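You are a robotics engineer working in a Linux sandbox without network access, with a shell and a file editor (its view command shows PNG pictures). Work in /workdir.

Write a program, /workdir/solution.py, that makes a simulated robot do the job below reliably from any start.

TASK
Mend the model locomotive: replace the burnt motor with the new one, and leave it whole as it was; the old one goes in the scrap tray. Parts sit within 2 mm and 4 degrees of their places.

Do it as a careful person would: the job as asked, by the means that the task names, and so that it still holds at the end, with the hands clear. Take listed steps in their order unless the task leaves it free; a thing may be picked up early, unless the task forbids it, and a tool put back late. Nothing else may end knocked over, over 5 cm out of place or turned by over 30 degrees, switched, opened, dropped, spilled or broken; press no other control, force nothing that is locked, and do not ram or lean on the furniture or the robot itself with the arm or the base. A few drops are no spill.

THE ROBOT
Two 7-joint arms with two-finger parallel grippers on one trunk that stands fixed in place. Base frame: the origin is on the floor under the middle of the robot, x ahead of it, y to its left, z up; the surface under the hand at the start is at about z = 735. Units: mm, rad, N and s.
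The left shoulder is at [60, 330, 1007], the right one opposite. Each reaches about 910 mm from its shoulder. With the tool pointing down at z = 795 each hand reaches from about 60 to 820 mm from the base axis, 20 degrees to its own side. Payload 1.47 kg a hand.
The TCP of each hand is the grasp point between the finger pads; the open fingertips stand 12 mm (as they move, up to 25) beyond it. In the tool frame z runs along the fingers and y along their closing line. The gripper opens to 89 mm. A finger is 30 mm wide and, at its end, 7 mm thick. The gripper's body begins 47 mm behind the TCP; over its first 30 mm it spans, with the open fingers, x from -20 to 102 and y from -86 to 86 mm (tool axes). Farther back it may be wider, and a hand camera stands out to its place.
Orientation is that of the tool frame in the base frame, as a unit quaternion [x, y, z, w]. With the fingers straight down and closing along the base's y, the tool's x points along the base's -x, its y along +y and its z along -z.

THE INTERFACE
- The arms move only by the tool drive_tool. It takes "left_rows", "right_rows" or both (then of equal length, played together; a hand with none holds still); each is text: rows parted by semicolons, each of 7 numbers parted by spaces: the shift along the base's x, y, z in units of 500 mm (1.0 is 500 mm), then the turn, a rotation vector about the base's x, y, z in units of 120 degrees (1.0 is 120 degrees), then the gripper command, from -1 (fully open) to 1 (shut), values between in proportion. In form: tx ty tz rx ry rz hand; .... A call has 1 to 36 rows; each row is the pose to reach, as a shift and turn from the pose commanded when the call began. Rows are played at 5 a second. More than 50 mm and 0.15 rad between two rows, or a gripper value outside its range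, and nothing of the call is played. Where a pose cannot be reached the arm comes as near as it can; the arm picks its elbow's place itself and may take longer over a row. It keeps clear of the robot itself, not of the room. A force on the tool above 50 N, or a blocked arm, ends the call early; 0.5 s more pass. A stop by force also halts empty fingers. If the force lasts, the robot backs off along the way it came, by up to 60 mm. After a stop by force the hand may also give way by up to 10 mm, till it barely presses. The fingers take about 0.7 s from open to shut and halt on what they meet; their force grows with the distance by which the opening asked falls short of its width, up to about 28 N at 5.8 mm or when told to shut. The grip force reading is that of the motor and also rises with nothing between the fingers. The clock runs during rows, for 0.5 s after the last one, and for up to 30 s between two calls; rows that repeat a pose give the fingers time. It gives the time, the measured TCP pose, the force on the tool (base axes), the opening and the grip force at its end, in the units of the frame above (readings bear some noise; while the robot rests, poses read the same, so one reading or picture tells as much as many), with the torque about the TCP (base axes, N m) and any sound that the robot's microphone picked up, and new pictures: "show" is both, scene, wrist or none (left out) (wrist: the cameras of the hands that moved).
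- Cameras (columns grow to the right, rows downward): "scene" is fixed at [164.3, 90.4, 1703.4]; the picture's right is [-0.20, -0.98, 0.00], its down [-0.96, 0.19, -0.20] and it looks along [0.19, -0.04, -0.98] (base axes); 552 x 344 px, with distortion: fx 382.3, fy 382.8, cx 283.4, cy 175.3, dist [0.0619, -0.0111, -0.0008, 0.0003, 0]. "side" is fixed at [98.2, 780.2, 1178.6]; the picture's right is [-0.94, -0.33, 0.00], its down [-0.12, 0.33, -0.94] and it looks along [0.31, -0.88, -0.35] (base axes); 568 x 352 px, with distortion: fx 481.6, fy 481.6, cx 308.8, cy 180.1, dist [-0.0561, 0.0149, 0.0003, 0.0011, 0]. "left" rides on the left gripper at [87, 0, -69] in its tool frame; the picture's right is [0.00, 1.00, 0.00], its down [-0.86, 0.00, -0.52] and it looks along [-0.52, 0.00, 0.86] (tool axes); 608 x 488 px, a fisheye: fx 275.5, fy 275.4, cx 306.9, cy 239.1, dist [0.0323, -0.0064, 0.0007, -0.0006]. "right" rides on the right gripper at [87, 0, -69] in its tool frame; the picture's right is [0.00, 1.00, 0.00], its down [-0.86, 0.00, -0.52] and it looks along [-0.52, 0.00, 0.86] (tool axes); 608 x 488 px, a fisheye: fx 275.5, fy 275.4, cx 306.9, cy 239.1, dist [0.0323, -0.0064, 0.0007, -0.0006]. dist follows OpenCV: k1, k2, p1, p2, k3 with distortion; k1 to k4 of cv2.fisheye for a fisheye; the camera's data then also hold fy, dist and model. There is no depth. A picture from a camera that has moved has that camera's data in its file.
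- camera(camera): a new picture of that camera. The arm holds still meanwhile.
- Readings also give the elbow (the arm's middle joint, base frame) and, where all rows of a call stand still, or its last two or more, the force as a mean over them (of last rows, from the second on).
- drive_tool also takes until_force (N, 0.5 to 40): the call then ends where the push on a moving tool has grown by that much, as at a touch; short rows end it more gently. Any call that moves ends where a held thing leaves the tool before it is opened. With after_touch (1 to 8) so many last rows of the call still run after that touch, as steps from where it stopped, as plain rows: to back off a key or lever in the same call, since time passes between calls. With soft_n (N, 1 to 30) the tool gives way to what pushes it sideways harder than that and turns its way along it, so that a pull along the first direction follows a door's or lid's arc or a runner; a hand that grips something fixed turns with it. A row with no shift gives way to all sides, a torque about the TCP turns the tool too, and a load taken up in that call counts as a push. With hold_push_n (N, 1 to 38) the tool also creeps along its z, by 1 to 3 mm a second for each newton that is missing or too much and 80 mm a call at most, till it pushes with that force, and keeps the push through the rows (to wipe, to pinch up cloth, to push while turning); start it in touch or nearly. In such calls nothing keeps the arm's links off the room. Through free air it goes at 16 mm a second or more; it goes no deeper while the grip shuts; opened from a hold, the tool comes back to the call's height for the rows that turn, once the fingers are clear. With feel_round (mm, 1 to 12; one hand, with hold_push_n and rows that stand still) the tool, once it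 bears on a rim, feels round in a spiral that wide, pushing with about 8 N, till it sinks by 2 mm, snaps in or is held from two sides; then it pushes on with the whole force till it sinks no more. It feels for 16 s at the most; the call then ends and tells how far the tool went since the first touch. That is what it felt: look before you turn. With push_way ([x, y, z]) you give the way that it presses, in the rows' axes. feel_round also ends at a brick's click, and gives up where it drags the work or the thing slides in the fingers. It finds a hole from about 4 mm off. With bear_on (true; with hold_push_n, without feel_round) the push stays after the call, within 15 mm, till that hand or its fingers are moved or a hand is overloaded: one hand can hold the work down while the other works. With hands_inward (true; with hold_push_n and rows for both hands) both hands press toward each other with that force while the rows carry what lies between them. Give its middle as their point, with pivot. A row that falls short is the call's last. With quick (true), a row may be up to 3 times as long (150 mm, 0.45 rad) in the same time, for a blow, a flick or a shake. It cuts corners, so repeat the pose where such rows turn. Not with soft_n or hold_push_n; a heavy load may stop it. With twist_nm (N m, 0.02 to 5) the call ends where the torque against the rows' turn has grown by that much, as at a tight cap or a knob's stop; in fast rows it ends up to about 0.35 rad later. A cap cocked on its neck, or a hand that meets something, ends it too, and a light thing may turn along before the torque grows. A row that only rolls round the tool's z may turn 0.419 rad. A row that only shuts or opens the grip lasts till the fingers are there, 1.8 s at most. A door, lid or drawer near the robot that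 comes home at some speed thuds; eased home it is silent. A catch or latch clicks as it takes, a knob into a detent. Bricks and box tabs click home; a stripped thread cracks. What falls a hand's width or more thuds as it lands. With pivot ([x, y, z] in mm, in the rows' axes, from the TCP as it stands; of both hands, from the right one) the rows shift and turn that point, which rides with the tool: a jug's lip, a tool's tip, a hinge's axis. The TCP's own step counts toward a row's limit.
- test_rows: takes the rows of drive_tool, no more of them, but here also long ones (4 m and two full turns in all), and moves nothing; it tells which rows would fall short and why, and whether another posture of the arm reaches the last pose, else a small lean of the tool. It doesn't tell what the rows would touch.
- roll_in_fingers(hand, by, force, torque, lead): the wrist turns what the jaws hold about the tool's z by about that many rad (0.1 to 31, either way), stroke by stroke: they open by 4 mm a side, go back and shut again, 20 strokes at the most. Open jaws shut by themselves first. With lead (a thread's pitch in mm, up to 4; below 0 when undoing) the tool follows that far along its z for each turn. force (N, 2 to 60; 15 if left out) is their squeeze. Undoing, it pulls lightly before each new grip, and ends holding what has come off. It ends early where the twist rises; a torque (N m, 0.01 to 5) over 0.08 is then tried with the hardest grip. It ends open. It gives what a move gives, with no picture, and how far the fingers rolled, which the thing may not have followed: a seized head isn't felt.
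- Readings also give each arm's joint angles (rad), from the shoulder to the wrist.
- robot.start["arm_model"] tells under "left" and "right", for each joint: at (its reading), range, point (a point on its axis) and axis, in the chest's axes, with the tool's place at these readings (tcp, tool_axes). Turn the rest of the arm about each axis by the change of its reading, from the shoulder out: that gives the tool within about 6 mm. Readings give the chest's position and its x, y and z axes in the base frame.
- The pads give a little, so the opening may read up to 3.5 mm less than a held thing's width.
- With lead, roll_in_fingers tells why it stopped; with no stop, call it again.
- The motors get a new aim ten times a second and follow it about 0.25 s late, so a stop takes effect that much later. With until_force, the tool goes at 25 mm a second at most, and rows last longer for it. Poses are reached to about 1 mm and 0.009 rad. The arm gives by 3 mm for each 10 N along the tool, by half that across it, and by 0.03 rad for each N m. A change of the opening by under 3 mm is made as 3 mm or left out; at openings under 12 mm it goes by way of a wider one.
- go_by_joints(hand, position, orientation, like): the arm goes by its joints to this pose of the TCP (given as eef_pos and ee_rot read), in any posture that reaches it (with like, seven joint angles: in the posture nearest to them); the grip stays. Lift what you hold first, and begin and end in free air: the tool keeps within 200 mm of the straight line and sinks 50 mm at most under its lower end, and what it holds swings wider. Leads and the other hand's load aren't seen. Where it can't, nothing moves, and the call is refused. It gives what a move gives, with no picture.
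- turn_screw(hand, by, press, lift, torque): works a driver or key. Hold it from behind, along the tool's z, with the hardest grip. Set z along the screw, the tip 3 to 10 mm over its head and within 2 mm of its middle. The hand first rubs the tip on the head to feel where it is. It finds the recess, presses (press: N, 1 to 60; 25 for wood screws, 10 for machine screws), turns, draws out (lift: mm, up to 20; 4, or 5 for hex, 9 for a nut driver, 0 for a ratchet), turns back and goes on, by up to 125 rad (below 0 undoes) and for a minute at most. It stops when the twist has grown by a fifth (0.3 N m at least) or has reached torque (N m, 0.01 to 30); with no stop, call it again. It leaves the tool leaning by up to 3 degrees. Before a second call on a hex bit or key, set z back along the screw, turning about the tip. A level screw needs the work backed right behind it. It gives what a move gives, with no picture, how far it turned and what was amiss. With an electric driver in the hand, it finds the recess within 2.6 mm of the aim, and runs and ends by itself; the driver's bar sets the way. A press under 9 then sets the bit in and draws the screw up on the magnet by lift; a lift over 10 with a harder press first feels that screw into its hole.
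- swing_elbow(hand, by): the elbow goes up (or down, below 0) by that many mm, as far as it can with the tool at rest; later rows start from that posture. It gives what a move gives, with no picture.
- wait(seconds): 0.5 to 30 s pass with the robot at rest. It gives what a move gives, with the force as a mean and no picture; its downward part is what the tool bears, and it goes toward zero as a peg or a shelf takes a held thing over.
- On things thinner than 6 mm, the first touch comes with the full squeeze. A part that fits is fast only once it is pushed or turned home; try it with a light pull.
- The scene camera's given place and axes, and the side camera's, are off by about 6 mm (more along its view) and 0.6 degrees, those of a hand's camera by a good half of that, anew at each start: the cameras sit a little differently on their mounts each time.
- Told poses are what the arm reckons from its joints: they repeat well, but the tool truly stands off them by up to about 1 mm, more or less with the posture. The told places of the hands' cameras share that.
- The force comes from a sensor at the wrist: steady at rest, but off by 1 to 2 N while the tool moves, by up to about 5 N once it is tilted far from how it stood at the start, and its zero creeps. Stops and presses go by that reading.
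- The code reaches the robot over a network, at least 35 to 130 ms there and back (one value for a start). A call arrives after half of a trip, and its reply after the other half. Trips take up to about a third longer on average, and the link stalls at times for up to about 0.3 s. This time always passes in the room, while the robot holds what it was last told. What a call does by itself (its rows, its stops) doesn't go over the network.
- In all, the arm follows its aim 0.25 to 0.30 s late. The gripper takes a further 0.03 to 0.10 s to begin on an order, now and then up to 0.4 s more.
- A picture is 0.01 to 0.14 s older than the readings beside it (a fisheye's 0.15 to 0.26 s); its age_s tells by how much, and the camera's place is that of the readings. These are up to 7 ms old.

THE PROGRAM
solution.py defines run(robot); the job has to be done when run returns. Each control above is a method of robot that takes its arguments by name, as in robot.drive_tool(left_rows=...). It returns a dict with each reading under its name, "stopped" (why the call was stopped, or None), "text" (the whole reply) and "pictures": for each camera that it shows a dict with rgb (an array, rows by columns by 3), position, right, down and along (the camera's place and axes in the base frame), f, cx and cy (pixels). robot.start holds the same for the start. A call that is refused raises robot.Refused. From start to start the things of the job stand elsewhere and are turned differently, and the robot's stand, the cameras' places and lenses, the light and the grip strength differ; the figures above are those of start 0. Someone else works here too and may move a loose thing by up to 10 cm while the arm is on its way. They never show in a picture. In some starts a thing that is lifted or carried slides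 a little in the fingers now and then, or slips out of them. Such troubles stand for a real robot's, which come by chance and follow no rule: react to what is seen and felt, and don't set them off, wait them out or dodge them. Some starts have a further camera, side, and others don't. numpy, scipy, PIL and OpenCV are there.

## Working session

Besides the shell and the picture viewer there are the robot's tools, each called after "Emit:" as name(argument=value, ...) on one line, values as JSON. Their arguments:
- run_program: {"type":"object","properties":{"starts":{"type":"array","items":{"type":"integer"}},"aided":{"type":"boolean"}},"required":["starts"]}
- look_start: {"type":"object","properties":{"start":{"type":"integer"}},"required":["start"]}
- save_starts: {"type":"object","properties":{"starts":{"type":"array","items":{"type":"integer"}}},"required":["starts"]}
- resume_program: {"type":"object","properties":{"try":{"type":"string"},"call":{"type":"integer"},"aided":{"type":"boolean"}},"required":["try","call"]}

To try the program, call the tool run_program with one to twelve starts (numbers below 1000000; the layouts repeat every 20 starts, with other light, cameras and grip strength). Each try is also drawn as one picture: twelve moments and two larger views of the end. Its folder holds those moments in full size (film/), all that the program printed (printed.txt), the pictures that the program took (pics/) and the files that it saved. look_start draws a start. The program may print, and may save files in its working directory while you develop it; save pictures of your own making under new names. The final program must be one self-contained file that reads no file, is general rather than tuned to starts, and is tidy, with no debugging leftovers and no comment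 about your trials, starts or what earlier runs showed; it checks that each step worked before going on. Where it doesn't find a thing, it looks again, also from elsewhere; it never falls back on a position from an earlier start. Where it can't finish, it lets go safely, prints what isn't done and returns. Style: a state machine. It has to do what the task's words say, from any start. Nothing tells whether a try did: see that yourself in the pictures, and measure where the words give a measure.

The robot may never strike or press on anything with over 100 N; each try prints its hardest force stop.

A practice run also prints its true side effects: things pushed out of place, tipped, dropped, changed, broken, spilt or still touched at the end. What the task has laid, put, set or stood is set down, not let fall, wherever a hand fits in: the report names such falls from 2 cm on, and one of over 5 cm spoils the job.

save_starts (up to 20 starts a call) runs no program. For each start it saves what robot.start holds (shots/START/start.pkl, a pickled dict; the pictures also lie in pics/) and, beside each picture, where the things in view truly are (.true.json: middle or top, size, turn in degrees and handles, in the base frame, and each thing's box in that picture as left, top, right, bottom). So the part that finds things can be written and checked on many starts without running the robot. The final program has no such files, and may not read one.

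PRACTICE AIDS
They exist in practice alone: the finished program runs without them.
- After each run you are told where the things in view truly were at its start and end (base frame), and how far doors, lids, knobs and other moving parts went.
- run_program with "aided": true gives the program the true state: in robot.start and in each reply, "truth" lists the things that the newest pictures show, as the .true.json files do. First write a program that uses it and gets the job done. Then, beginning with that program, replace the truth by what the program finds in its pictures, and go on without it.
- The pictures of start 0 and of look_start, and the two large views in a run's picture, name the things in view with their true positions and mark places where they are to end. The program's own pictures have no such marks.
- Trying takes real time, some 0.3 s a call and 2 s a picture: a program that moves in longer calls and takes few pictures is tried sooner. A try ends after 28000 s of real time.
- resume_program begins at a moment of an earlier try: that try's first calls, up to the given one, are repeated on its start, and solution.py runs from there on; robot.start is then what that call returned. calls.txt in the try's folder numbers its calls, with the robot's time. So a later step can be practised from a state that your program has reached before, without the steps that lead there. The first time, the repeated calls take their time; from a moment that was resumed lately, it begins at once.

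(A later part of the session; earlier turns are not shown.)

```bash
cd /workdir; awk '/STATE pull_off/{f=1} f' runs/016_start0/log.txt | grep -v TRUTH | sed 's/ mount *$//; s/  */ /g; s/\[ /[/g; s/ e \[[^]]*\]//' | cut -c1-150 | awk '/STATE pull_off/{p=1} /STATE carry/{p=0} p||/STATE|FIT|SPOT|TROUBLE/' | head -130
```

```text
STATE pull_off shell t=57.6
 32 l n7 [450.3 168.9 799.1 -0.2 0.1 -47.9] F [0.3 0.3 0.4] T [-0.02, 0.03, -0.05] w 0.0 L0.4 
 33 l n6 [450.8 123.9 794.7 -0.1 -0. -47.9] F [0.4 0.6 -0.1] T [-0.11, 0.04, -0.07] w 0.0 L-0.1 
 34 l n10 [451.1 123.8 789. -0.1 -0. -47.9] F [0.3 0.8 0.5] T [-0.08, 0.04, -0.05] w 0.0 L0.5 stopped in row 7 (left hand): the force on the tool chan
 35 l n4 [451.1 123.9 788.9 -0.3 -0.1 -48.4] F [-2.3 3.4 11.5] T [-0.22, 0.18, -0.05] w 0.0 L11.5 hold_push_n push_way
 36 r n3 [450.1 76.7 799.3 -270.2 -0. -0.3] F [1.5 1. -2.3] T [0.03, -0.06, -0.02] w 30.3 L11.5 
 37 r n3 [450. 76.5 799.3 -270.3 -0. -0.3] F [1.5 0.4 -5.6] T [0.06, -0.06, -0.04] w 30.3 L11.7 
 38 r n3 [449.9 76.2 799.4 -270.3 0.1 -0.4] F [1.4 0.2 -8.6] T [-0.02, -0.09, -0.04] w 30.3 L11.4 
 39 r n3 [450. 76.3 799.4 -270.3 0.3 -0.3] F [1. -1.1 -11. ] T [-0.12, -0.09, -0.02] w 30.3 L11.4 
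 40 r n3 [450.1 76.1 799.7 -270.3 0.4 -0.4] F [1.5 -0.8 -13.1] T [-0.16, -0.14, -0.02] w 30.3 L11.5 
 41 r n3 [450.1 76.1 799.9 -270.3 0.4 -0.4] F [1.3 -0.4 -13.6] T [-0.16, -0.17, -0.02] w 30.3 L11.9 
 42 r n3 [450.1 76.1 800.4 -270.3 0.2 -0.4] F [1.8 0.3 -15.1] T [-0.11, -0.14, -0.03] w 30.3 L13.1 
 43 r n3 [449.8 76.7 806.7 -270.2 0.1 -0.2] F [0.4 0.6 0.1] T [-0.07, 0.01, 0.03] w 30.3 L11.0 heard: pop
 44 l n4 [451.1 123.5 792.9 -0.2 -0.1 -48.1] F [0.3 0.1 -0.1] T [-0.06, 0.03, -0.07] w 0.0 L-0.1 
 45 l n4 [451.1 168.8 797.5 -0.2 -0.2 -48.1] F [0.3 0.2 0. ] T [-0.06, 0.03, -0.06] w 0.0 L0.0 
 46 l n5 [451.8 293.2 900.4 -0.4 0.1 -47.9] F [0.4 0. -0.1] T [-0.06, 0.04, -0.08] w 0.0 L-0.1 
STATE carry shell t=80.7
STATE set_down shell t=86.1
 FIT v10 h43 [306.7 2.7 756.6 89.4 0.1 -0.2] chg [-0. 0. 0.6 -0.2 0.1 -0. ] sup 0.88 slack 8 8
 SPOT v11 h43 r38 [306.9 4.2 743.6 -90. ] 0.77
 FIT v11 h43 [306.8 2.8 743.6 89.3 -0. -0. ] chg [-1.4 0.1 0. -0.7 -0. -0. ] sup 0.85 slack 7 0.7
STATE choose shell t=97.3
STATE locate decoder t=97.3
 FIT v12 h18 [451.1 14.2 783.4 89.8 -0. 0. ] chg [-0.8 -1. 0.8 0. -0. 0. ] sup 0.92 slack 5 1.5
 FIT v12 h19 [451.2 14.3 768.6 89.7 -0. 0. ] chg [-0.7 -1.1 -0. -0. -0. 0. ] sup 0.78 slack 5 0.4
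STATE grip decoder t=102.2
STATE pull_off decoder t=107.6
 65 l n7 [452.3 167.5 798.4 -0.4 -0. -48. ] F [0.5 0.3 -0.1] T [-0.09, 0.05, -0.08] w 0.0 L-0.1 
 66 l n6 [451.6 123.9 795.2 -0.3 -0.1 -48.2] F [0.2 0.2 -0.2] T [-0.09, 0.02, -0.05] w 0.0 L-0.2 
 67 l n10 [451.3 123.6 789.2 -0.3 -0.1 -48.2] F [0. 0.8 0.4] T [-0.09, -0.01, -0.03] w 0.0 L0.4 stopped in row 7 (left hand): the force on the tool ch
 68 l n4 [451.4 123.7 789. -0.4 -0. -48.4] F [-1.7 2.9 10.8] T [-0.15, 0.18, -0.13] w 0.0 L10.8 hold_push_n push_way
 69 r n3 [451. 72. 815.9 -270.6 -0.2 0.4] F [-0.3 0.2 -0.1] T [-0.02, -0.05, 0.0] w 20.1 L10.4 heard: pop
 70 l n4 [451.5 123.7 793.3 -0.3 -0.1 -48.2] F [0.3 0.4 -0.1] T [-0.08, 0.04, -0.07] w 0.0 L-0.1 
 71 l n4 [450.7 168.8 798.2 -0.3 -0.1 -48.2] F [0.3 0.1 -0.2] T [-0.08, 0.04, -0.06] w 0.0 L-0.2 
 72 l n5 [452.9 292.3 900.8 -0. 0.1 -47.9] F [0.5 0.2 -0.1] T [-0.08, 0.06, -0.07] w 0.0 L-0.1 
STATE carry decoder t=121.5
STATE set_down decoder t=126.8
 FIT v13 h18 [375.7 -151.6 756.5 89.6 0.5 -0.3] chg [-0.1 -0.1 0.7 -0.1 0.3 -0. ] sup 0.82 slack 8 8
 SPOT v14 h18 r38 [375.7 -149.1 743.6 -90. ] 0.81
 FIT v14 h18 [376.3 -150.1 743.8 89.6 -0. -0. ] chg [-1. -0.5 0.2 -0.4 -0. -0. ] sup 0.94 slack 7 0.7
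STATE choose decoder t=137.8
STATE locate weight t=137.8
 FIT v15 h23 [450.9 14.1 769.2 89.4 -0.1 -0. ] chg [-0.2 0.3 0.6 -0.3 -0.1 -0. ] sup 1.00 slack 5 1.5
 FIT v15 h19 [450.8 14.2 768.6 89.4 -0. 0. ] chg [-0.1 0.4 0. -0.3 -0. 0. ] sup 0.83 slack 5 0.4
STATE grip weight t=143.4
STATE carry weight t=149.2
STATE set_down weight t=153.3
 FIT v16 h23 [513.6 -113.3 756.4 89.2 0.5 0.3] chg [0.1 -0. 0.8 -0.1 0.5 0. ] sup 0.91 slack 8 8
 SPOT v17 h23 r38 [514. -107. 743.6 -90. ] 0.94
 FIT v17 h23 [514. -112.6 743.6 89. -0. -0. ] chg [-5.5 -0. -0. -1. -0. -0. ] sup 0.90 slack 7 0.7
STATE choose weight t=163.9
STATE locate burnt motor t=163.9
 FIT v18 h20 [451. 14.6 764.7 89.5 -0. 0. ] chg [0.4 -0.2 0.1 0.1 -0. 0. ] sup 0.62 slack 5 1.5
 FIT v18 h19 [450.9 14.5 768.7 89.4 -0. -0. ] chg [0.2 -0.1 0.1 -0. -0. -0. ] sup 0.86 slack 5 0.4
STATE grip burnt motor t=168.3
STATE pull_off burnt motor t=174.3
 110 l n8 [451.6 126.8 818. -0.6 0.2 -48. ] F [0.1 0.5 -0.2] T [-0.13, 0.02, -0.03] w 0.0 L-0.2 
 111 l n6 [451.6 81.7 813.6 -0.6 -0.3 -48.2] F [0.1 0.7 -0.2] T [-0.13, 0.01, -0.03] w 0.0 L-0.2 
 112 l n10 [452.8 81.6 808.4 -0.6 -0.3 -48.2] F [0. 0.7 0.6] T [-0.12, 0.02, -0.06] w 0.0 L0.6 stopped in row 7 (left hand): the force on the tool cha
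 113 l n4 [452.7 81.8 806.7 -0.7 -0.7 -49. ] F [-5.1 6.4 25. ] T [-0.3, 0.23, -0.1] w 0.0 L25.0 hold_push_n push_way
 114 r n3 [450. 14.4 797.8 -270.8 0.1 -0.1] F [2.3 0.9 -2.7] T [-0.06, -0.03, 0.01] w 15.9 L24.7 
 115 r n3 [450. 14.4 797.8 -270.8 0.1 -0.1] F [2.8 1.3 -5.1] T [-0.04, -0.07, 0.0] w 15.9 L24.7 
 116 r n3 [449.9 14.4 797.9 -270.8 0.1 -0.2] F [3.6 2. -7.4] T [-0.02, -0.1, -0.01] w 15.9 L24.8 
 117 r n3 [449.7 14.3 798.1 -270.8 0.1 -0.2] F [3.9 2.1 -8.6] T [0.03, -0.12, 0.01] w 15.9 L24.7 
 118 r n3 [449.7 14.3 799. -270.6 -0. -0.2] F [3.8 2. -9.1] T [0.09, -0.16, 0.05] w 15.9 L24.8 
 119 r n3 [449.6 14.4 799.6 -270.6 0.1 -0.2] F [4.6 2.7 -10. ] T [0.02, -0.18, 0.01] w 15.9 L25.0 
 120 r n3 [449.6 14.3 800.1 -270.6 0.1 -0.2] F [5. 2.9 -11.1] T [0.04, -0.16, 0.05] w 15.9 L24.8 
 121 r n3 [450. 14.4 806. -270.8 0.1 0.1] F [-0.2 0.6 -0.5] T [-0.08, -0.03, 0.0] w 15.9 L24.6 
 122 l n6 [452.8 81.5 808.1 -0.5 -0.3 -48.3] F [1.4 -0.1 2.5] T [-0.16, 0.02, -0.04] w 0.0 L2.5 
 123 l n4 [452.3 126.5 811.3 -0.6 -0.3 -48.2] F [0.1 0.2 -0.1] T [-0.08, 0.03, -0.04] w 0.0 L-0.1 
 124 l n6 [453.8 292.6 900.6 -0.9 -0.3 -48. ] F [0.2 0.5 0.3] T [-0.06, 0.03, -0.03] w 0.0 L0.3 
STATE carry burnt motor t=196.7
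 SPOT v19 h25 r38 [328. 179.9 743.6 -90. ] 0.66
 FIT v19 h25 [335. 179.6 743.6 -90.4 -0.1 -0. ] chg [0.3 7. -0. -0.4 -0.1 -0. ] sup 1.00 slack 7 0.7
STATE set_down burnt motor t=205.1
 FIT v20 h20 [336. 180.3 756.5 89.7 -0.6 0. ] chg [-0.1 -0. 0.6 -0. -0.5 0. ] sup 0.53 slack 8 8
 SPOT v21 h20 r38 [335.4 183.1 747.6 -90. ] 0.95
 FIT v21 h20 [335. 179.3 747.6 89.4 -0. -0. ] chg [-3.7 0.4 -0. -0.6 -0. -0. ] sup 0.67 slack 7 0.7
STATE choose burnt motor t=215.1
STATE locate new motor t=215.1
 SPOT v22 h20 r38 [384.3 -29.7 743.6 5. ] 0.62
 FIT v22 h20 [388.4 -29.2 743.6 5. 0. 0. ] chg [4.1 0.2 0. -0. 0. 0. ] sup 0.83 slack 7 0.7
STATE grip new motor t=221.5
STATE carry new motor t=227.3
STATE lay_in new motor t=232.7
 FIT v23 h20 [450.9 14.3 777.1 89. -0.3 -0.4] chg [-0.4 -0.2 0.4 -0. -0.3 0. ] sup 0.88 slack 8 8
STATE press new motor t=248.8
 FIT v24 h20 [450.6 16.2 764.7 89.2 0. -0. ] chg [1.7 0.3 0.1 -0.1 0. -0. ] sup 0.59 slack 5 1.5
 FIT v24 h19 [450.6 14.8 768.7 89. -0. 0. ] chg [0.3 0.3 0.1 -0.4 -0. 0. ] sup 0.83 slack 5 0.4
TROUBLE press the right hand cannot reach its pose
STATE recover new motor t=271.7
STATE locate new motor t=273.7
 FIT v25 h20 [451.1 15.2 764.7 89. -0.1 0. ] chg [0.4 -0.4 0.1 -0. -0.1 0. ] sup 0.78 slack 5 1.5
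 FIT v25 h19 [450.9 14.9 768.6 89.1 -0. -0. ] chg [0. -0.3 0. 0.1 -0. -0. ] sup 0.86 slack 5 0.4
STATE grip new motor t=276.0
STATE carry new motor t=281.8
STATE lay_in new motor t=283.6
 FIT v26 h20 [450.9 14.7 776.3 89.2 0.3 -0.1] chg [-0.6 -0.2 0.7 -0. 0.3 0. ] sup 0.89 slack 8 8
STATE press new motor t=305.9
 FIT v27 h20 [450.8 14.9 764.7 89.1 -0. -0. ] chg [0. 0.1 0.1 -0. -0. -0. ] sup 0.77 slack 5 1.5
 FIT v27 h19 [450.8 14.6 768.7 89.6 -0. 0. ] chg [-0.3 0.1 0.1 0.5 -0. 0. ] sup 0.92 slack 5 0.4
TROUBLE press the right hand cannot reach its pose
STATE recover new motor t=344.5
STATE locate new motor t=346.6
 FIT v28 h20 [451.7 16.3 764.8 89.3 -0. 0. ] chg [1.7 -0.9 0.2 -0.3 -0. 0. ] sup 0.73 slack 5 1.5
 FIT v28 h19 [451.7 16. 768.7 89.6 -0. -0. ] chg [1.4 -0.9 0.1 0. -0. -0. ] sup 0.80 slack 5 0.4
STATE grip new motor t=349.4
STATE carry new motor t=355.2
STATE lay_in new motor t=357.0
 FIT v29 h20 [452.4 15.9 777.1 89.3 0.4 0.1] chg [-0.6 -0.1 0.5 -0. 0.4 0. ] sup 0.86 slack 8 8
STATE press new motor t=379.3
 FIT v30 h20 [451.8 16.6 764.7 89.7 -0.1 0. ] chg [0.6 -0.1 0.1 0. -0.1 0. ] sup 0.78 slack 5 1.5
 FIT v30 h19 [451.7 16.3 768.7 89.9 -0. -0. ] chg [0.3 -0. 0.1 0.3 -0. -0. ] sup 0.92 slack 5 0.4
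TROUBLE press the right hand cannot reach its pose
STATE recover new motor t=415.7
STATE locate new motor t=417.7
 FIT v31 h20 [452.3 16.6 764.7 89.7 -0. 0. ] chg [0.3 -0.6 0.1 -0.2 -0. 0. ] sup 0.75 slack 5 1.5
 FIT v31 h19 [452.2 16.4 768.6 89.7 -0. -0. ] chg [0.1 -0.5 0. -0.3 -0. -0. ] sup 0.80 slack 5 0.4
STATE grip new motor t=420.2
STATE carry new motor t=426.1
STATE lay_in new motor t=427.9
 FIT v32 h20 [452.4 16.8 776.2 89.6 0.5 -0.1] chg [-0.3 -0.2 0.5 -0. 0.5 0. ] sup 0.86 slack 8 8
STATE press new motor t=477.0
 FIT v33 h20 [452.2 15.1 764.7 89.6 -0.1 0. ] chg [-1.3 -0. 0.1 -0. -0.1 0. ] sup 0.79 slack 5 1.5
 FIT v33 h19 [452.2 14.8 768.7 89.7 -0. -0. ] chg [-1.6 -0. 0.1 0.1 -0. -0. ] sup 0.81 slack 5 0.4
TROUBLE press the right hand cannot reach its pose
STATE recover new motor t=513.3
STATE locate new motor t=515.4
 FIT v34 h20 [452.9 16.2 764.8 89.6 -0. 0. ] chg [1.3 -0.7 0.2 -0.1 -0. 0. ] sup 0.73 slack 5 1.5
 FIT v34 h19 [452.8 16.1 768.7 89.7 -0.1 -0. ] chg [1.3 -0.6 0.1 -0.1 -0.1 -0. ] sup 0.82 slack 5 0.4
```

```bash
cd /workdir; cat src/d_job.py
```

```text
# ----------------------------------------------------------------------------------------- the job

TABLE_HEIGHT = 735.0
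WORKSPACE = (450.0, 0.0)

# The board and the leaflet that stands on it, in the frame of the chassis (x to the robot's left,
# y toward the robot).
BOARD_LEVEL, BOARD_THICKNESS = -25.0, 9.0
BOARD = box(-265, 265, -120, 200, BOARD_LEVEL, BOARD_LEVEL)
LEAFLET_FOOT, LEAFLET_SLOPE, LEAFLET_HEIGHT, LEAFLET_HALF_WIDTH = -118.0, 1.4, 280.0, 215.0
TRAY_FLOOR = 4.0

TRIES = 4

HOME, LAID, LOOSE, HELD, SCRAPPED = 'home', 'laid in', 'loose', 'held', 'scrapped'

Pull = collections.namedtuple('Pull', 'grip width brace force')


@dataclasses.dataclass(eq=False)
class Thing:
    name: str
    shape: Shape
    frame: np.ndarray = None
    place: str = LOOSE
    seat: float = 0.0       # height over the deck at which it is home
    entry: float = 0.0      # how far above that it meets the rim of its socket
    catch: float = 0.0      # how far above that it rests till it is pressed; 0 if it is not pressed
    top: float = 0.0        # height of the face that it is pressed on
    width: float = 0.0      # between the fingers
    grip: float = 0.0       # height of the TCP over its foot
    pull: Pull = None       # where it is gripped to pull it off, and how the chassis is held meanwhile
    two_way: bool = False   # whether it may go in either way round


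class Job:
    """A state machine: each state is a method that returns the next state."""

    def __init__(self, robot):
        self.robot, self.readings = robot, dict(robot.start)
        self.left, self.right = Hand(robot, 'left', self.readings), Hand(robot, 'right', self.readings)
        self.bracket = inv(self.right.frame) @ camera_frame(robot.start['pictures']['right'])
        self.mount = np.zeros(6)
        self.chassis = Thing('chassis', chassis_shape())
        self.tray = Thing('scrap tray', tray_shape())
        self.shell = Thing('shell', shell_shape(), place=HOME, seat=0, entry=9, catch=1, top=42.8, width=36.6,
                           grip=39, pull=Pull((62, 0, 31), 30.4, (90.5, 0, 0), 12))
        self.decoder = Thing('decoder', decoder_shape(), place=HOME, seat=14, entry=5.1, catch=1, top=18, width=20,
                             grip=35, pull=Pull((58, 0, 31), 20, (90.5, 0, 0), 10))
        self.weight = Thing('weight', weight_shape(), place=HOME, seat=0, entry=4.8, top=23, width=20.8, grip=34)
        motor = dict(seat=-4, entry=5.8, catch=2, top=20, width=16, grip=32, two_way=True)
        self.burnt = Thing('burnt motor', motor_shape('brown', 'brown'), place=HOME,
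                           pull=Pull((0, 0, 33), 16, (49, 0, 19), 25), **motor)
        self.new = Thing('new motor', motor_shape('grey', 'gold'), **motor)
        self.parts = [self.burnt, self.new, self.weight, self.decoder, self.shell]
        self.part = self.goal = self.in_hand = None
        self.setbacks = collections.Counter()

    def run(self):
        state = self.find_locomotive
        while state:
            try:
                state = state()
            except (Trouble, self.robot.Refused) as trouble:
                print('%s: %s' % (state.__name__, trouble))
                state = self.recover

    # ------------------------------------------------------------------------------------- states

    def find_locomotive(self):
        """Find the locomotive roughly, and make the left hand ready beside it."""
        deck = TABLE_HEIGHT + BOARD_THICKNESS - BOARD_LEVEL
        around = pose(*WORKSPACE, deck, 90)
        for view in itertools.chain([self.look()], self.overviews(around)):
            frame, score = spot(view, self.shell.shape, WORKSPACE, 320, deck)
            if score > 0.45:
                self.place_chassis(facing(frame, around))
                self.park_left()
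                return self.measure_locomotive
        raise Trouble('the locomotive is not in sight')

    def measure_locomotive(self):
        """Look at it from all sides and touch its roof: that gives its frame and the camera's mount."""
        whole = Shape(self.shell.shape.solids, [*self.shell.shape.edges, *rectangle(-98.6, 98.6, 18.5, 0)])
        fits = []
        for yaw, ahead, height in ((-90, 25, 125), (-90, 40, 80), (180, 10, 85), (90, 55, 90), (0, 20, 125), (0, 10, 78)):
            guess = self.chassis.frame
            view = self.look(guess @ pose(yaw=yaw) @ pose(ahead, 0, height), OPEN)
            if not fits:
                guess = facing(spot(view, self.shell.shape, guess[:2, 3], 38, guess[2, 3])[0], guess)
            fit = Fit(view, whole, guess, (9, 9, 7, 3, 1.5, 1) if len(fits) < 4 else (4, 4, 3, 1, 1, 1))
            if fit.support > 0.45:
                fits.append(fit)
                self.mount, frame = calibrate(fits, guess)
                self.place_chassis(frame)
        if len(fits) < 5:
            raise Trouble('the locomotive could not be measured')
        gap = self.feel_top(self.shell, 12)
        self.right.move(raised(self.right.frame, 20))
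        self.mount, frame = calibrate(fits, raised(self.chassis.frame, gap))
        self.place_chassis(frame)
        return self.survey

    def survey(self):
        """Find the tray and the new motor, so that they are known to be in the way."""
        missing = [self.tray, self.new]
        for view in self.overviews(self.chassis.frame):
            for thing in list(missing):
                frame, score = spot(view, thing.shape, self.chassis.frame[:2, 3], 340, self.board_height)
                if score > 0.3:
                    thing.frame = frame
                    missing.remove(thing)
            if not missing:
                return self.choose
        raise Trouble('not in sight: ' + ', '.join(thing.name for thing in missing))

    def choose(self):
        """Decide which part is moved next, and where to."""
        if self.setbacks[self.part] > TRIES:
            return self.withdraw
        if self.burnt.place == HOME:
            self.part = [part for part in self.parts if part.place == HOME][-1]
            self.goal = SCRAPPED if self.part is self.burnt else LOOSE
        elif self.burnt.place != SCRAPPED:
            self.part, self.goal = self.burnt, SCRAPPED
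        else:
            waiting = [part for part in self.parts[1:] if part.place != HOME]
            if not waiting:
                return self.inspect
            self.part, self.goal = waiting[0], HOME
        return self.locate

    def locate(self):
        """Measure the part from close by, right before it is gripped."""
        part = self.part
        if part.place in (HOME, LAID):
            if not self.check_seat(part):
                raise Trouble('the %s is not in its seat' % part.name)
        else:
            self.find(part)
        return self.grip

    def grip(self):
        part, hand = self.part, self.right
        if part.place == HOME and part.pull:
            goal, width = self.chassis.frame @ pose(z=part.seat) @ pose(*part.pull.grip), part.pull.width
            opening = width + 14
        else:
            (goal, opening), width = self.grip_for(part), part.width
        self.travel(raised(goal, part.frame[2, 3] + part.shape.height + finger_reach(opening) + 5 - goal[2, 3]), opening)
        hand.move(raised(goal, hand.frame[2, 3] - goal[2, 3]), rest=1)
        if hand.move(goal, step=4, rest=1, until_force=5):
            raise Trouble('the fingers met something beside the %s' % part.name)
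        hand.set_fingers(0)
        if abs(hand.width - width + 1) > 2.6:
            raise Trouble('the fingers did not close on the %s' % part.name)
        x, _, z, yaw, pitch, _ = numbers(inv(hand.frame) @ part.frame)
        self.in_hand = pose(x, 0, z, 180 * round(yaw / 180), pitch)
        if part.place == HOME and part.pull:
            return self.pull_off
        part.place = HELD
        return self.carry

    def pull_off(self):
        """Pull the part out of its catch while the left hand holds the chassis down."""
        part, hand = self.part, self.right
        start, idle = hand.frame[2, 3], hand.force[2]
        self.brace(part.pull.brace, part.pull.force * (1 + 0.25 * self.setbacks[part]))
        for _ in range(30):
            hand.shift(z=1.0)
            pull, rise = idle - hand.force[2], hand.frame[2, 3] - start
            if hand.heard('pop') or (rise > part.catch + 2 and pull < 2):
                part.place = HELD
                break
            if pull > 42 or rise > 9:
                break
        if part.place != HELD:
            hand.move(raised(hand.frame, start - hand.frame[2, 3] - 0.3 * pull), step=2)
        self.park_left()
        if part.place != HELD:
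            raise Trouble('the %s did not come off' % part.name)
        return self.carry

    def carry(self):
        """Take the part to just above where it is to go, and see how it sits in the fingers."""
        part = self.part
        if self.goal == HOME:
            self.travel(self.seat_of(part) @ inv(self.in_hand))
            return self.lay_in
        if self.goal == SCRAPPED:
            self.find(self.tray)
            self.target = self.place_in_tray()
        else:
            self.target = self.free_place(part)
        self.travel(self.target @ inv(self.in_hand))
        return self.set_down

    def set_down(self):
        part, hand = self.part, self.right
        self.check_hold()
        goal = self.target @ inv(self.in_hand)
        hand.move(raised(goal, hand.frame[2, 3] - goal[2, 3]))
        if hand.move(raised(goal, 4), step=5, until_force=4):
            hand.move(raised(hand.frame, 15))
            raise Trouble('something lies where the %s is to go' % part.name)
        if not hand.touch(14, 2.5, 1):
            raise Trouble('nothing is under the %s' % part.name)
        self.let_go()
        self.find(part)
        if self.goal == SCRAPPED and part.place != SCRAPPED:
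            return self.locate
        return self.choose

    def lay_in(self):
        """Lower the part into its socket with little force, giving way to the socket's bevels."""
        part, hand = self.part, self.right
        self.check_hold()
        home = self.seat_of(part) @ inv(self.in_hand)
        hand.move(raised(home, hand.frame[2, 3] - home[2, 3]), rest=1)
        hand.move(raised(home, part.entry + 2.5), step=5, rest=2, until_force=4)
        for x, y in ((0, 0), (1.2, 0), (-1.2, 0), (0, 1.2), (0, -1.2), (2.4, 0), (-2.4, 0)):
            aim = home @ pose(x, y)
            hand.move(raised(aim, part.entry + 2), rest=2)
            if self.sink(aim, part.catch + 1.3):
                self.let_go()
                part.place = LAID
                return self.press
            hand.shift(z=3)
        raise Trouble('the %s does not go into its socket' % part.name)

    def press(self):
        """Press the part home with the shut fingertips, and feel that it has gone down."""
        part, hand = self.part, self.right
        if not self.check_seat(part):
            part.place = LOOSE
            raise Trouble('the %s is not in its socket' % part.name)
        gap = self.feel_top(part, 6)
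        idle = hand.force[2] - 3
        while part.catch and hand.force[2] - idle < 40 and gap < part.catch + 2:
            hand.shift(z=-1.0)
            sunk = gap - self.gap_over(part)
            if hand.heard('snap', 'click') or (sunk > 0.75 * part.catch + 0.5 and hand.force[2] - idle > 15):
                break
        if part.catch:
            hand.shift(z=-0.7)
            hand.move(raised(hand.frame, 0.3 * (hand.force[2] - idle) + 3), step=4)
            gap = self.feel_top(part, 3)
        hand.move(raised(hand.frame, 10))
        if gap > 0.6:
            raise Trouble('the %s stands %.1f mm too high' % (part.name, gap))
        part.place = HOME
        return self.choose

    def inspect(self):
        """See that the locomotive is whole and the burnt motor is in the tray."""
        if not self.check_seat(self.shell):
            raise Trouble('the shell is not in its seat')
        self.find(self.tray)
        self.find(self.burnt)
        return self.withdraw if self.burnt.place == SCRAPPED else self.choose

    def withdraw(self):
        """Lift the hands clear, and say how the job stands."""
        try:
            self.free_hands()
            self.right.move(raised(self.right.frame, 80))
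        except (Trouble, self.robot.Refused) as trouble:
            print('The hands may not be clear: %s' % trouble)
        undone = ['the %s is not in place' % part.name for part in self.parts[1:] if part.place != HOME]
        if self.burnt.place != SCRAPPED:
            undone.append('the burnt motor is not in the scrap tray')
        print('Not done: ' + '; '.join(undone) if undone else 'The locomotive is mended.')

    def recover(self):
        """After a step that failed: try it again from a safe state, or give up with empty hands."""
        part, hand = self.part, self.right
        self.setbacks[part] += 1
        if self.setbacks[part] > TRIES + 2 or (part is None and self.setbacks[part] > TRIES):
            return self.withdraw
        if part is None:
            self.free_hands()
            return self.find_locomotive
        if part.place == HELD and hand.width > part.width - 8:
            if self.setbacks[part] > TRIES:
                self.goal = LOOSE
            return self.carry
        if part.place == HELD:
            part.frame, part.place = hand.frame @ self.in_hand, LOOSE
            part.frame = levelled(raised(part.frame, self.board_height - part.frame[2, 3]))
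        self.free_hands()
        return self.withdraw if self.setbacks[part] > TRIES else self.locate

    # ------------------------------------------------------------------------------------ knowing

    @property
    def board_height(self):
        return self.chassis.frame[2, 3] + BOARD_LEVEL

    def place_chassis(self, frame):
        self.chassis.frame = frame
        for part in self.parts:
            if part.place == HOME:
                part.frame = self.seat_of(part)

    def seat_of(self, part):
        return raised(self.chassis.frame, part.seat)

    def others(self, *but):
        things = [self.chassis, self.tray, *self.parts]
        return [thing for thing in things if thing not in but and thing.frame is not None and thing.place != HELD]

    def bodies(self, *but):
        bodies = [(thing.frame, thing.shape.boxes) for thing in self.others(*but)]
        if self.part and self.part.place == HELD and self.part not in but:
            bodies.append((self.right.frame @ self.in_hand, self.part.shape.boxes))
        return bodies

    def terrain(self, margin, *but):
        return Terrain(self.chassis.frame, [carried(t.frame, t.shape.skin) for t in self.others(*but)], margin)

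    # ------------------------------------------------------------------------------------ looking

    def board_points(self):
        around = pose(*WORKSPACE, TABLE_HEIGHT - BOARD_LEVEL, 90) if self.chassis.frame is None else self.chassis.frame
        return carried(around, box_skin(BOARD, 12))

    def look(self, goal=None, opening=None):
        """The right hand's view once it has come to rest, where it stands or as near goal as is safe."""
        hand = self.right
        if goal is not None:
            self.travel(goal, opening)
        hand.play([hand.frame] * 4, show='wrist')
        fingers = hand_boxes(hand.width)[3:] + [[-3, 3], [-1.5, 1.5], [-3, 0]]
        return View(self.readings['pictures']['right'], hand.frame @ self.bracket, self.mount,
                    [(hand.frame, fingers)], self.board_points())

    def overviews(self, around):
        """Views of the whole board, one after the other."""
        for x, y in ((-50, 20), (70, 70), (-150, 90)):
            goal = around @ pose(x, y, 230)
            if self.chassis.frame is None:
                self.right.move(goal)
            yield self.look(None if self.chassis.frame is None else goal)
        picture = self.robot.camera(camera='scene')['pictures']['scene']
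        yield View(picture, camera_frame(picture), np.zeros(6), [], self.board_points())

    def check_seat(self, part):
        """Measure the chassis and the part on it; tells whether the part sits in its socket."""
        for ahead, height in ((12, 0), (35, 25)):
            above = self.chassis.frame @ pose(ahead, 0, max(part.seat + part.shape.height, 25) + 33 + height)
            view = self.look(above, OPEN)
            fit = Fit(view, part.shape, self.seat_of(part), (5, 3, 1.5, 2, 1, 1), self.bodies(part))
            if part is self.shell and part.place == HOME and fit.support > 0.45:
                self.place_chassis(levelled(raised(fit.frame, self.chassis.frame[2, 3] - fit.frame[2, 3])))
                return True
            part.frame = fit.frame
            self.measure_chassis(view)
            off = numbers(inv(self.seat_of(part)) @ fit.frame)
            if part is self.burnt or (fit.support > 0.35 and abs(off[:2]).max() < 1.8 and off[2] < 3.5):
                return True
        return False

    def measure_chassis(self, view):
        fit = Fit(view, self.chassis.shape, self.chassis.frame, (5, 3, 0.4, 1.5, 0.3, 0.3), self.bodies(self.chassis))
        if fit.support > 0.5:
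            self.place_chassis(levelled(raised(fit.frame, self.chassis.frame[2, 3] - fit.frame[2, 3])))

    def check_hold(self):
        """See that the part is still in the fingers, and take note if it has slid in them."""
        view = self.look()
        fit = Fit(view, self.part.shape, self.right.frame @ self.in_hand, (8, 1, 8, 0.7, 10, 0.7))
        if fit.support > 0.5 and (norm(fit.change[:3]) > 1.5 or abs(fit.change[4]) > 2.5):
            self.in_hand = self.in_hand @ pose(*(fit.change * (1, 0, 1, 0, 1, 0)))

    def floor_under(self, thing, position):
        if thing is not self.tray and self.tray.frame is not None:
            if (abs(carried(inv(self.tray.frame), position)[:2]) < self.tray.shape.hull[:2, 1]).all():
                return self.board_height + TRAY_FLOOR
        return self.board_height

    def find(self, thing):
        """Measure a loose thing from close by. If it is not where it was, search the board for it."""
        def places():
            yield thing.frame
            for view in self.overviews(self.chassis.frame):
                frame, score = spot(view, thing.shape, self.chassis.frame[:2, 3], 340, self.board_height)
                if score > 0.2:
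                    yield facing(frame, thing.frame)

        for thing.frame in places():
            for _ in range(3):
                guess = thing.frame
                view = self.look(*self.viewpoint(thing))
                frame, score = spot(view, thing.shape, guess[:2, 3], 38, self.floor_under(thing, guess[:3, 3]))
                fit = Fit(view, thing.shape, facing(frame, guess), (7, 7, 0.7, 8, 0.7, 0.7), self.bodies(thing))
                if score < 0.2 or fit.support < (0.2 if thing is self.burnt else 0.4):
                    break
                thing.frame = levelled(raised(fit.frame, frame[2, 3] - fit.frame[2, 3]))
                moved = numbers(inv(guess) @ thing.frame)
                if norm(moved[:2]) < 15 and abs(moved[3]) < 15:
                    if thing is self.burnt:
                        thing.place = SCRAPPED if frame[2, 3] > self.board_height + 1 else LOOSE
                    return
        raise Trouble('the %s is not to be found' % thing.name)

    def viewpoint(self, thing):
        holding = self.part.place == HELD
        if thing is self.tray:
            above = pose(*thing.frame[:3, 3], numbers(self.chassis.frame)[3]) @ pose(45, 0, 75)
        else:
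            above = levelled(self.grip_for(thing)[0]) @ pose(10, 0, thing.shape.height + 33 - thing.grip)
        return above, None if holding else OPEN

    # ----------------------------------------------------------------------------------- planning

    def grip_for(self, part):
        """The hand frame and opening that take the part by its middle with most room for the fingers."""
        if part.place != LOOSE:
            return part.frame @ pose(z=part.grip), part.width + 12
        terrain, options = self.terrain(2, part), []
        for turn, (spare, higher) in itertools.product((0, 180), ((14, 0), (8, 0), (8, 3))):
            goal = part.frame @ pose(0, 0, part.grip + higher, turn)
            yaw = unwound(goal)[3]
            if WRIST_YAWS[0] <= yaw <= WRIST_YAWS[1]:
                overlap = terrain.overlap(carried(goal, hand_skin(part.width + spare)))
                cost = 10 * max(overlap + 1, 0) + abs(yaw + 270) / 100 + (14 - spare + higher)
                options.append((cost, goal, part.width + spare, turn))
        _, goal, opening, turn = min(options, key=lambda option: option[0])
        if part.two_way:
            part.frame = part.frame @ pose(yaw=turn)
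        return goal, opening

    def free_place(self, part):
        """The nearest frame on the bare board that leaves room for the fingers around everything."""
        cover = np.vstack([box_skin(part.shape.hull, 8), carried(inv(self.in_hand), hand_skin(part.width + 14)[::3]),
                           carried(pose(z=part.grip), hand_skin(part.width + 14)[::3])])
        bodies = [carried(t.frame, t.shape.skin) for t in self.others()]
        bodies.append(carried(self.chassis.frame, box_skin(box(90, 265, -30, 30, BOARD_LEVEL, 0), 3)))
        if self.new.place == LOOSE and part is not self.new:
            bodies.append(carried(self.new.frame, box_skin(box(-20, 20, -28, 28, 0, 20), 3)))
        room = BOARD[:2] - part.shape.hull[:2] + (25, -25)
        places = list(itertools.product(np.arange(*room[0], 8), np.arange(*room[1], 5)))
        places.sort(key=lambda at: np.hypot(*at) + (50 if at[1] > 0 and part is self.shell else 0))
        for margin in (22, 14, 8):
            terrain = Terrain(self.chassis.frame, bodies, margin)
            for x, y in places:
                frame = self.chassis.frame @ pose(x, y, BOARD_LEVEL)
                if terrain.overlap(carried(frame, cover)) < -1:
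                    return frame
        raise Trouble('there is no room for the %s' % part.name)

    def place_in_tray(self):
        frames = [self.tray.frame @ pose(0, 0, TRAY_FLOOR, turn) for turn in (0, 180)]
        return min(frames, key=lambda frame: abs(unwound(frame @ inv(self.in_hand))[3] + 235))

    # ------------------------------------------------------------------------------------- moving

    def travel(self, goal, opening=None):
        """Go up, across and down to goal, or to above it, as low as hand and load keep clear of all."""
        hand, terrain = self.right, self.terrain(5)
        widths = {round(hand.width), round(hand.width if opening is None else opening)}
        body = np.vstack([hand_skin(width) for width in widths])
        floor = self.board_height + 6 - body[:, 2].min()
        if self.part and self.part.place == HELD:
            load = carried(self.in_hand, self.part.shape.skin)
            body, floor = np.vstack([body, load]), self.board_height + 12 - load[:, 2].min()
        lows = [max(frame[2, 3] + terrain.overlap(carried(frame, body)) + 6, floor)
                for frame in [hand.frame, *way(hand.frame, goal, 6)]]
        end = max(goal[2, 3], lows[-1])
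        cruise = max(end, *lows)
        if hand.frame[2, 3] < cruise - 2:
            hand.move(raised(hand.frame, cruise - hand.frame[2, 3]), step=15)
        hand.move(raised(goal, cruise - goal[2, 3]), opening, step=25)
        if cruise > end + 2:
            hand.move(raised(goal, end - goal[2, 3]), step=15)

    def sink(self, aim, depth):
        """Lower the held part toward aim; tells whether it came to rest less than depth above it."""
        hand, idle, stalls = self.right, self.right.force, 0
        for _ in range(30):
            push, miss = hand.force - idle, (aim - hand.frame)[:3, 3]
            if push[2] > 1.5 and -miss[2] < depth:
                hand.shift(z=0.25 * push[2])
                return True
            stalls += push[2] > 5
            if stalls > 3:
                break
            sideways = 0.25 * push[:2] if norm(push) > 1 else 0.5 * miss[:2]
            hand.shift(*sideways.clip(-0.8, 0.8), -0.8 if push[2] <= 5 else 0)
        return False

    def let_go(self):
        part, hand = self.part, self.right
        part.frame, part.place = levelled(hand.frame @ self.in_hand), LOOSE
        hand.set_fingers(hand.width + 11)
        hand.move(raised(hand.frame, part.shape.height + 8), step=12)

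    def gap_over(self, part):
        """How far the shut fingertips stand above the part's top as it is when home."""
        return self.right.frame[2, 3] - finger_reach(0) - self.seat_of(part)[2, 3] - part.top

    def feel_top(self, part, margin):
        """Touch the part's top with the shut fingertips; tells how far it stands above home."""
        hand, above = self.right, self.seat_of(part) @ pose(z=part.top + finger_reach(0) + margin)
        if hand.opening:
            hand.move(raised(above, 8), 0, step=12, rest=4)
        hand.move(above, rest=2)
        idle = hand.force[2]
        if not hand.touch(2 * margin + 3, 2.5, 1):
            raise Trouble('the top of the %s is not felt' % part.name)
        for _ in range(4):
            if hand.force[2] - idle < 2:
                hand.shift(z=-0.6)
        return self.gap_over(part)

    def brace_frame(self, point):
        return self.chassis.frame @ pose(*point, -90, 0, -48) @ pose(z=finger_reach(0))

    def brace(self, point, force):
        """Hold the chassis down with the left fingertips. They come in low, under the right wrist."""
        self.left.move(self.brace_frame(np.add(point, (45, 0, 14))), step=25)
        self.left.move(self.brace_frame(np.add(point, (0, 0, 10))), step=10, rest=1)
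        if not self.left.touch(14):
            raise Trouble('the left hand does not feel the chassis')
        self.left.play([self.left.frame] * 4, hold_push_n=min(force, 38), push_way=[0, 0, -1])

    def park_left(self):
        hand, goal = self.left, self.brace_frame((260, 0, 115))
        if hand.frame[2, 3] < goal[2, 3] - 60:
            up = raised(hand.frame, 6 + 0.25 * max(hand.force[2], 0))
            hand.play(way(hand.frame, up, 3) + [up])
            hand.move(pose(*self.chassis.frame[:3, 0] * 45) @ raised(hand.frame, 5), step=12)
        hand.move(goal, 0)

    def free_hands(self):
        """Let go of whatever the right hand grips, and take both hands off the work."""
        hand = self.right
        if hand.opening == 0 and hand.width > 3:
            hand.set_fingers(min(OPEN, hand.width + 11))
        if self.chassis.frame is not None:
            self.park_left()
        hand.move(raised(hand.frame, 35), step=12)


def facing(frame, like):
    """The frame, or the same turned end for end, whichever points more as like does."""
    return frame if frame[:3, 0] @ like[:3, 0] >= 0 else frame @ pose(yaw=180)


def run(robot):
    Job(robot).run()
```

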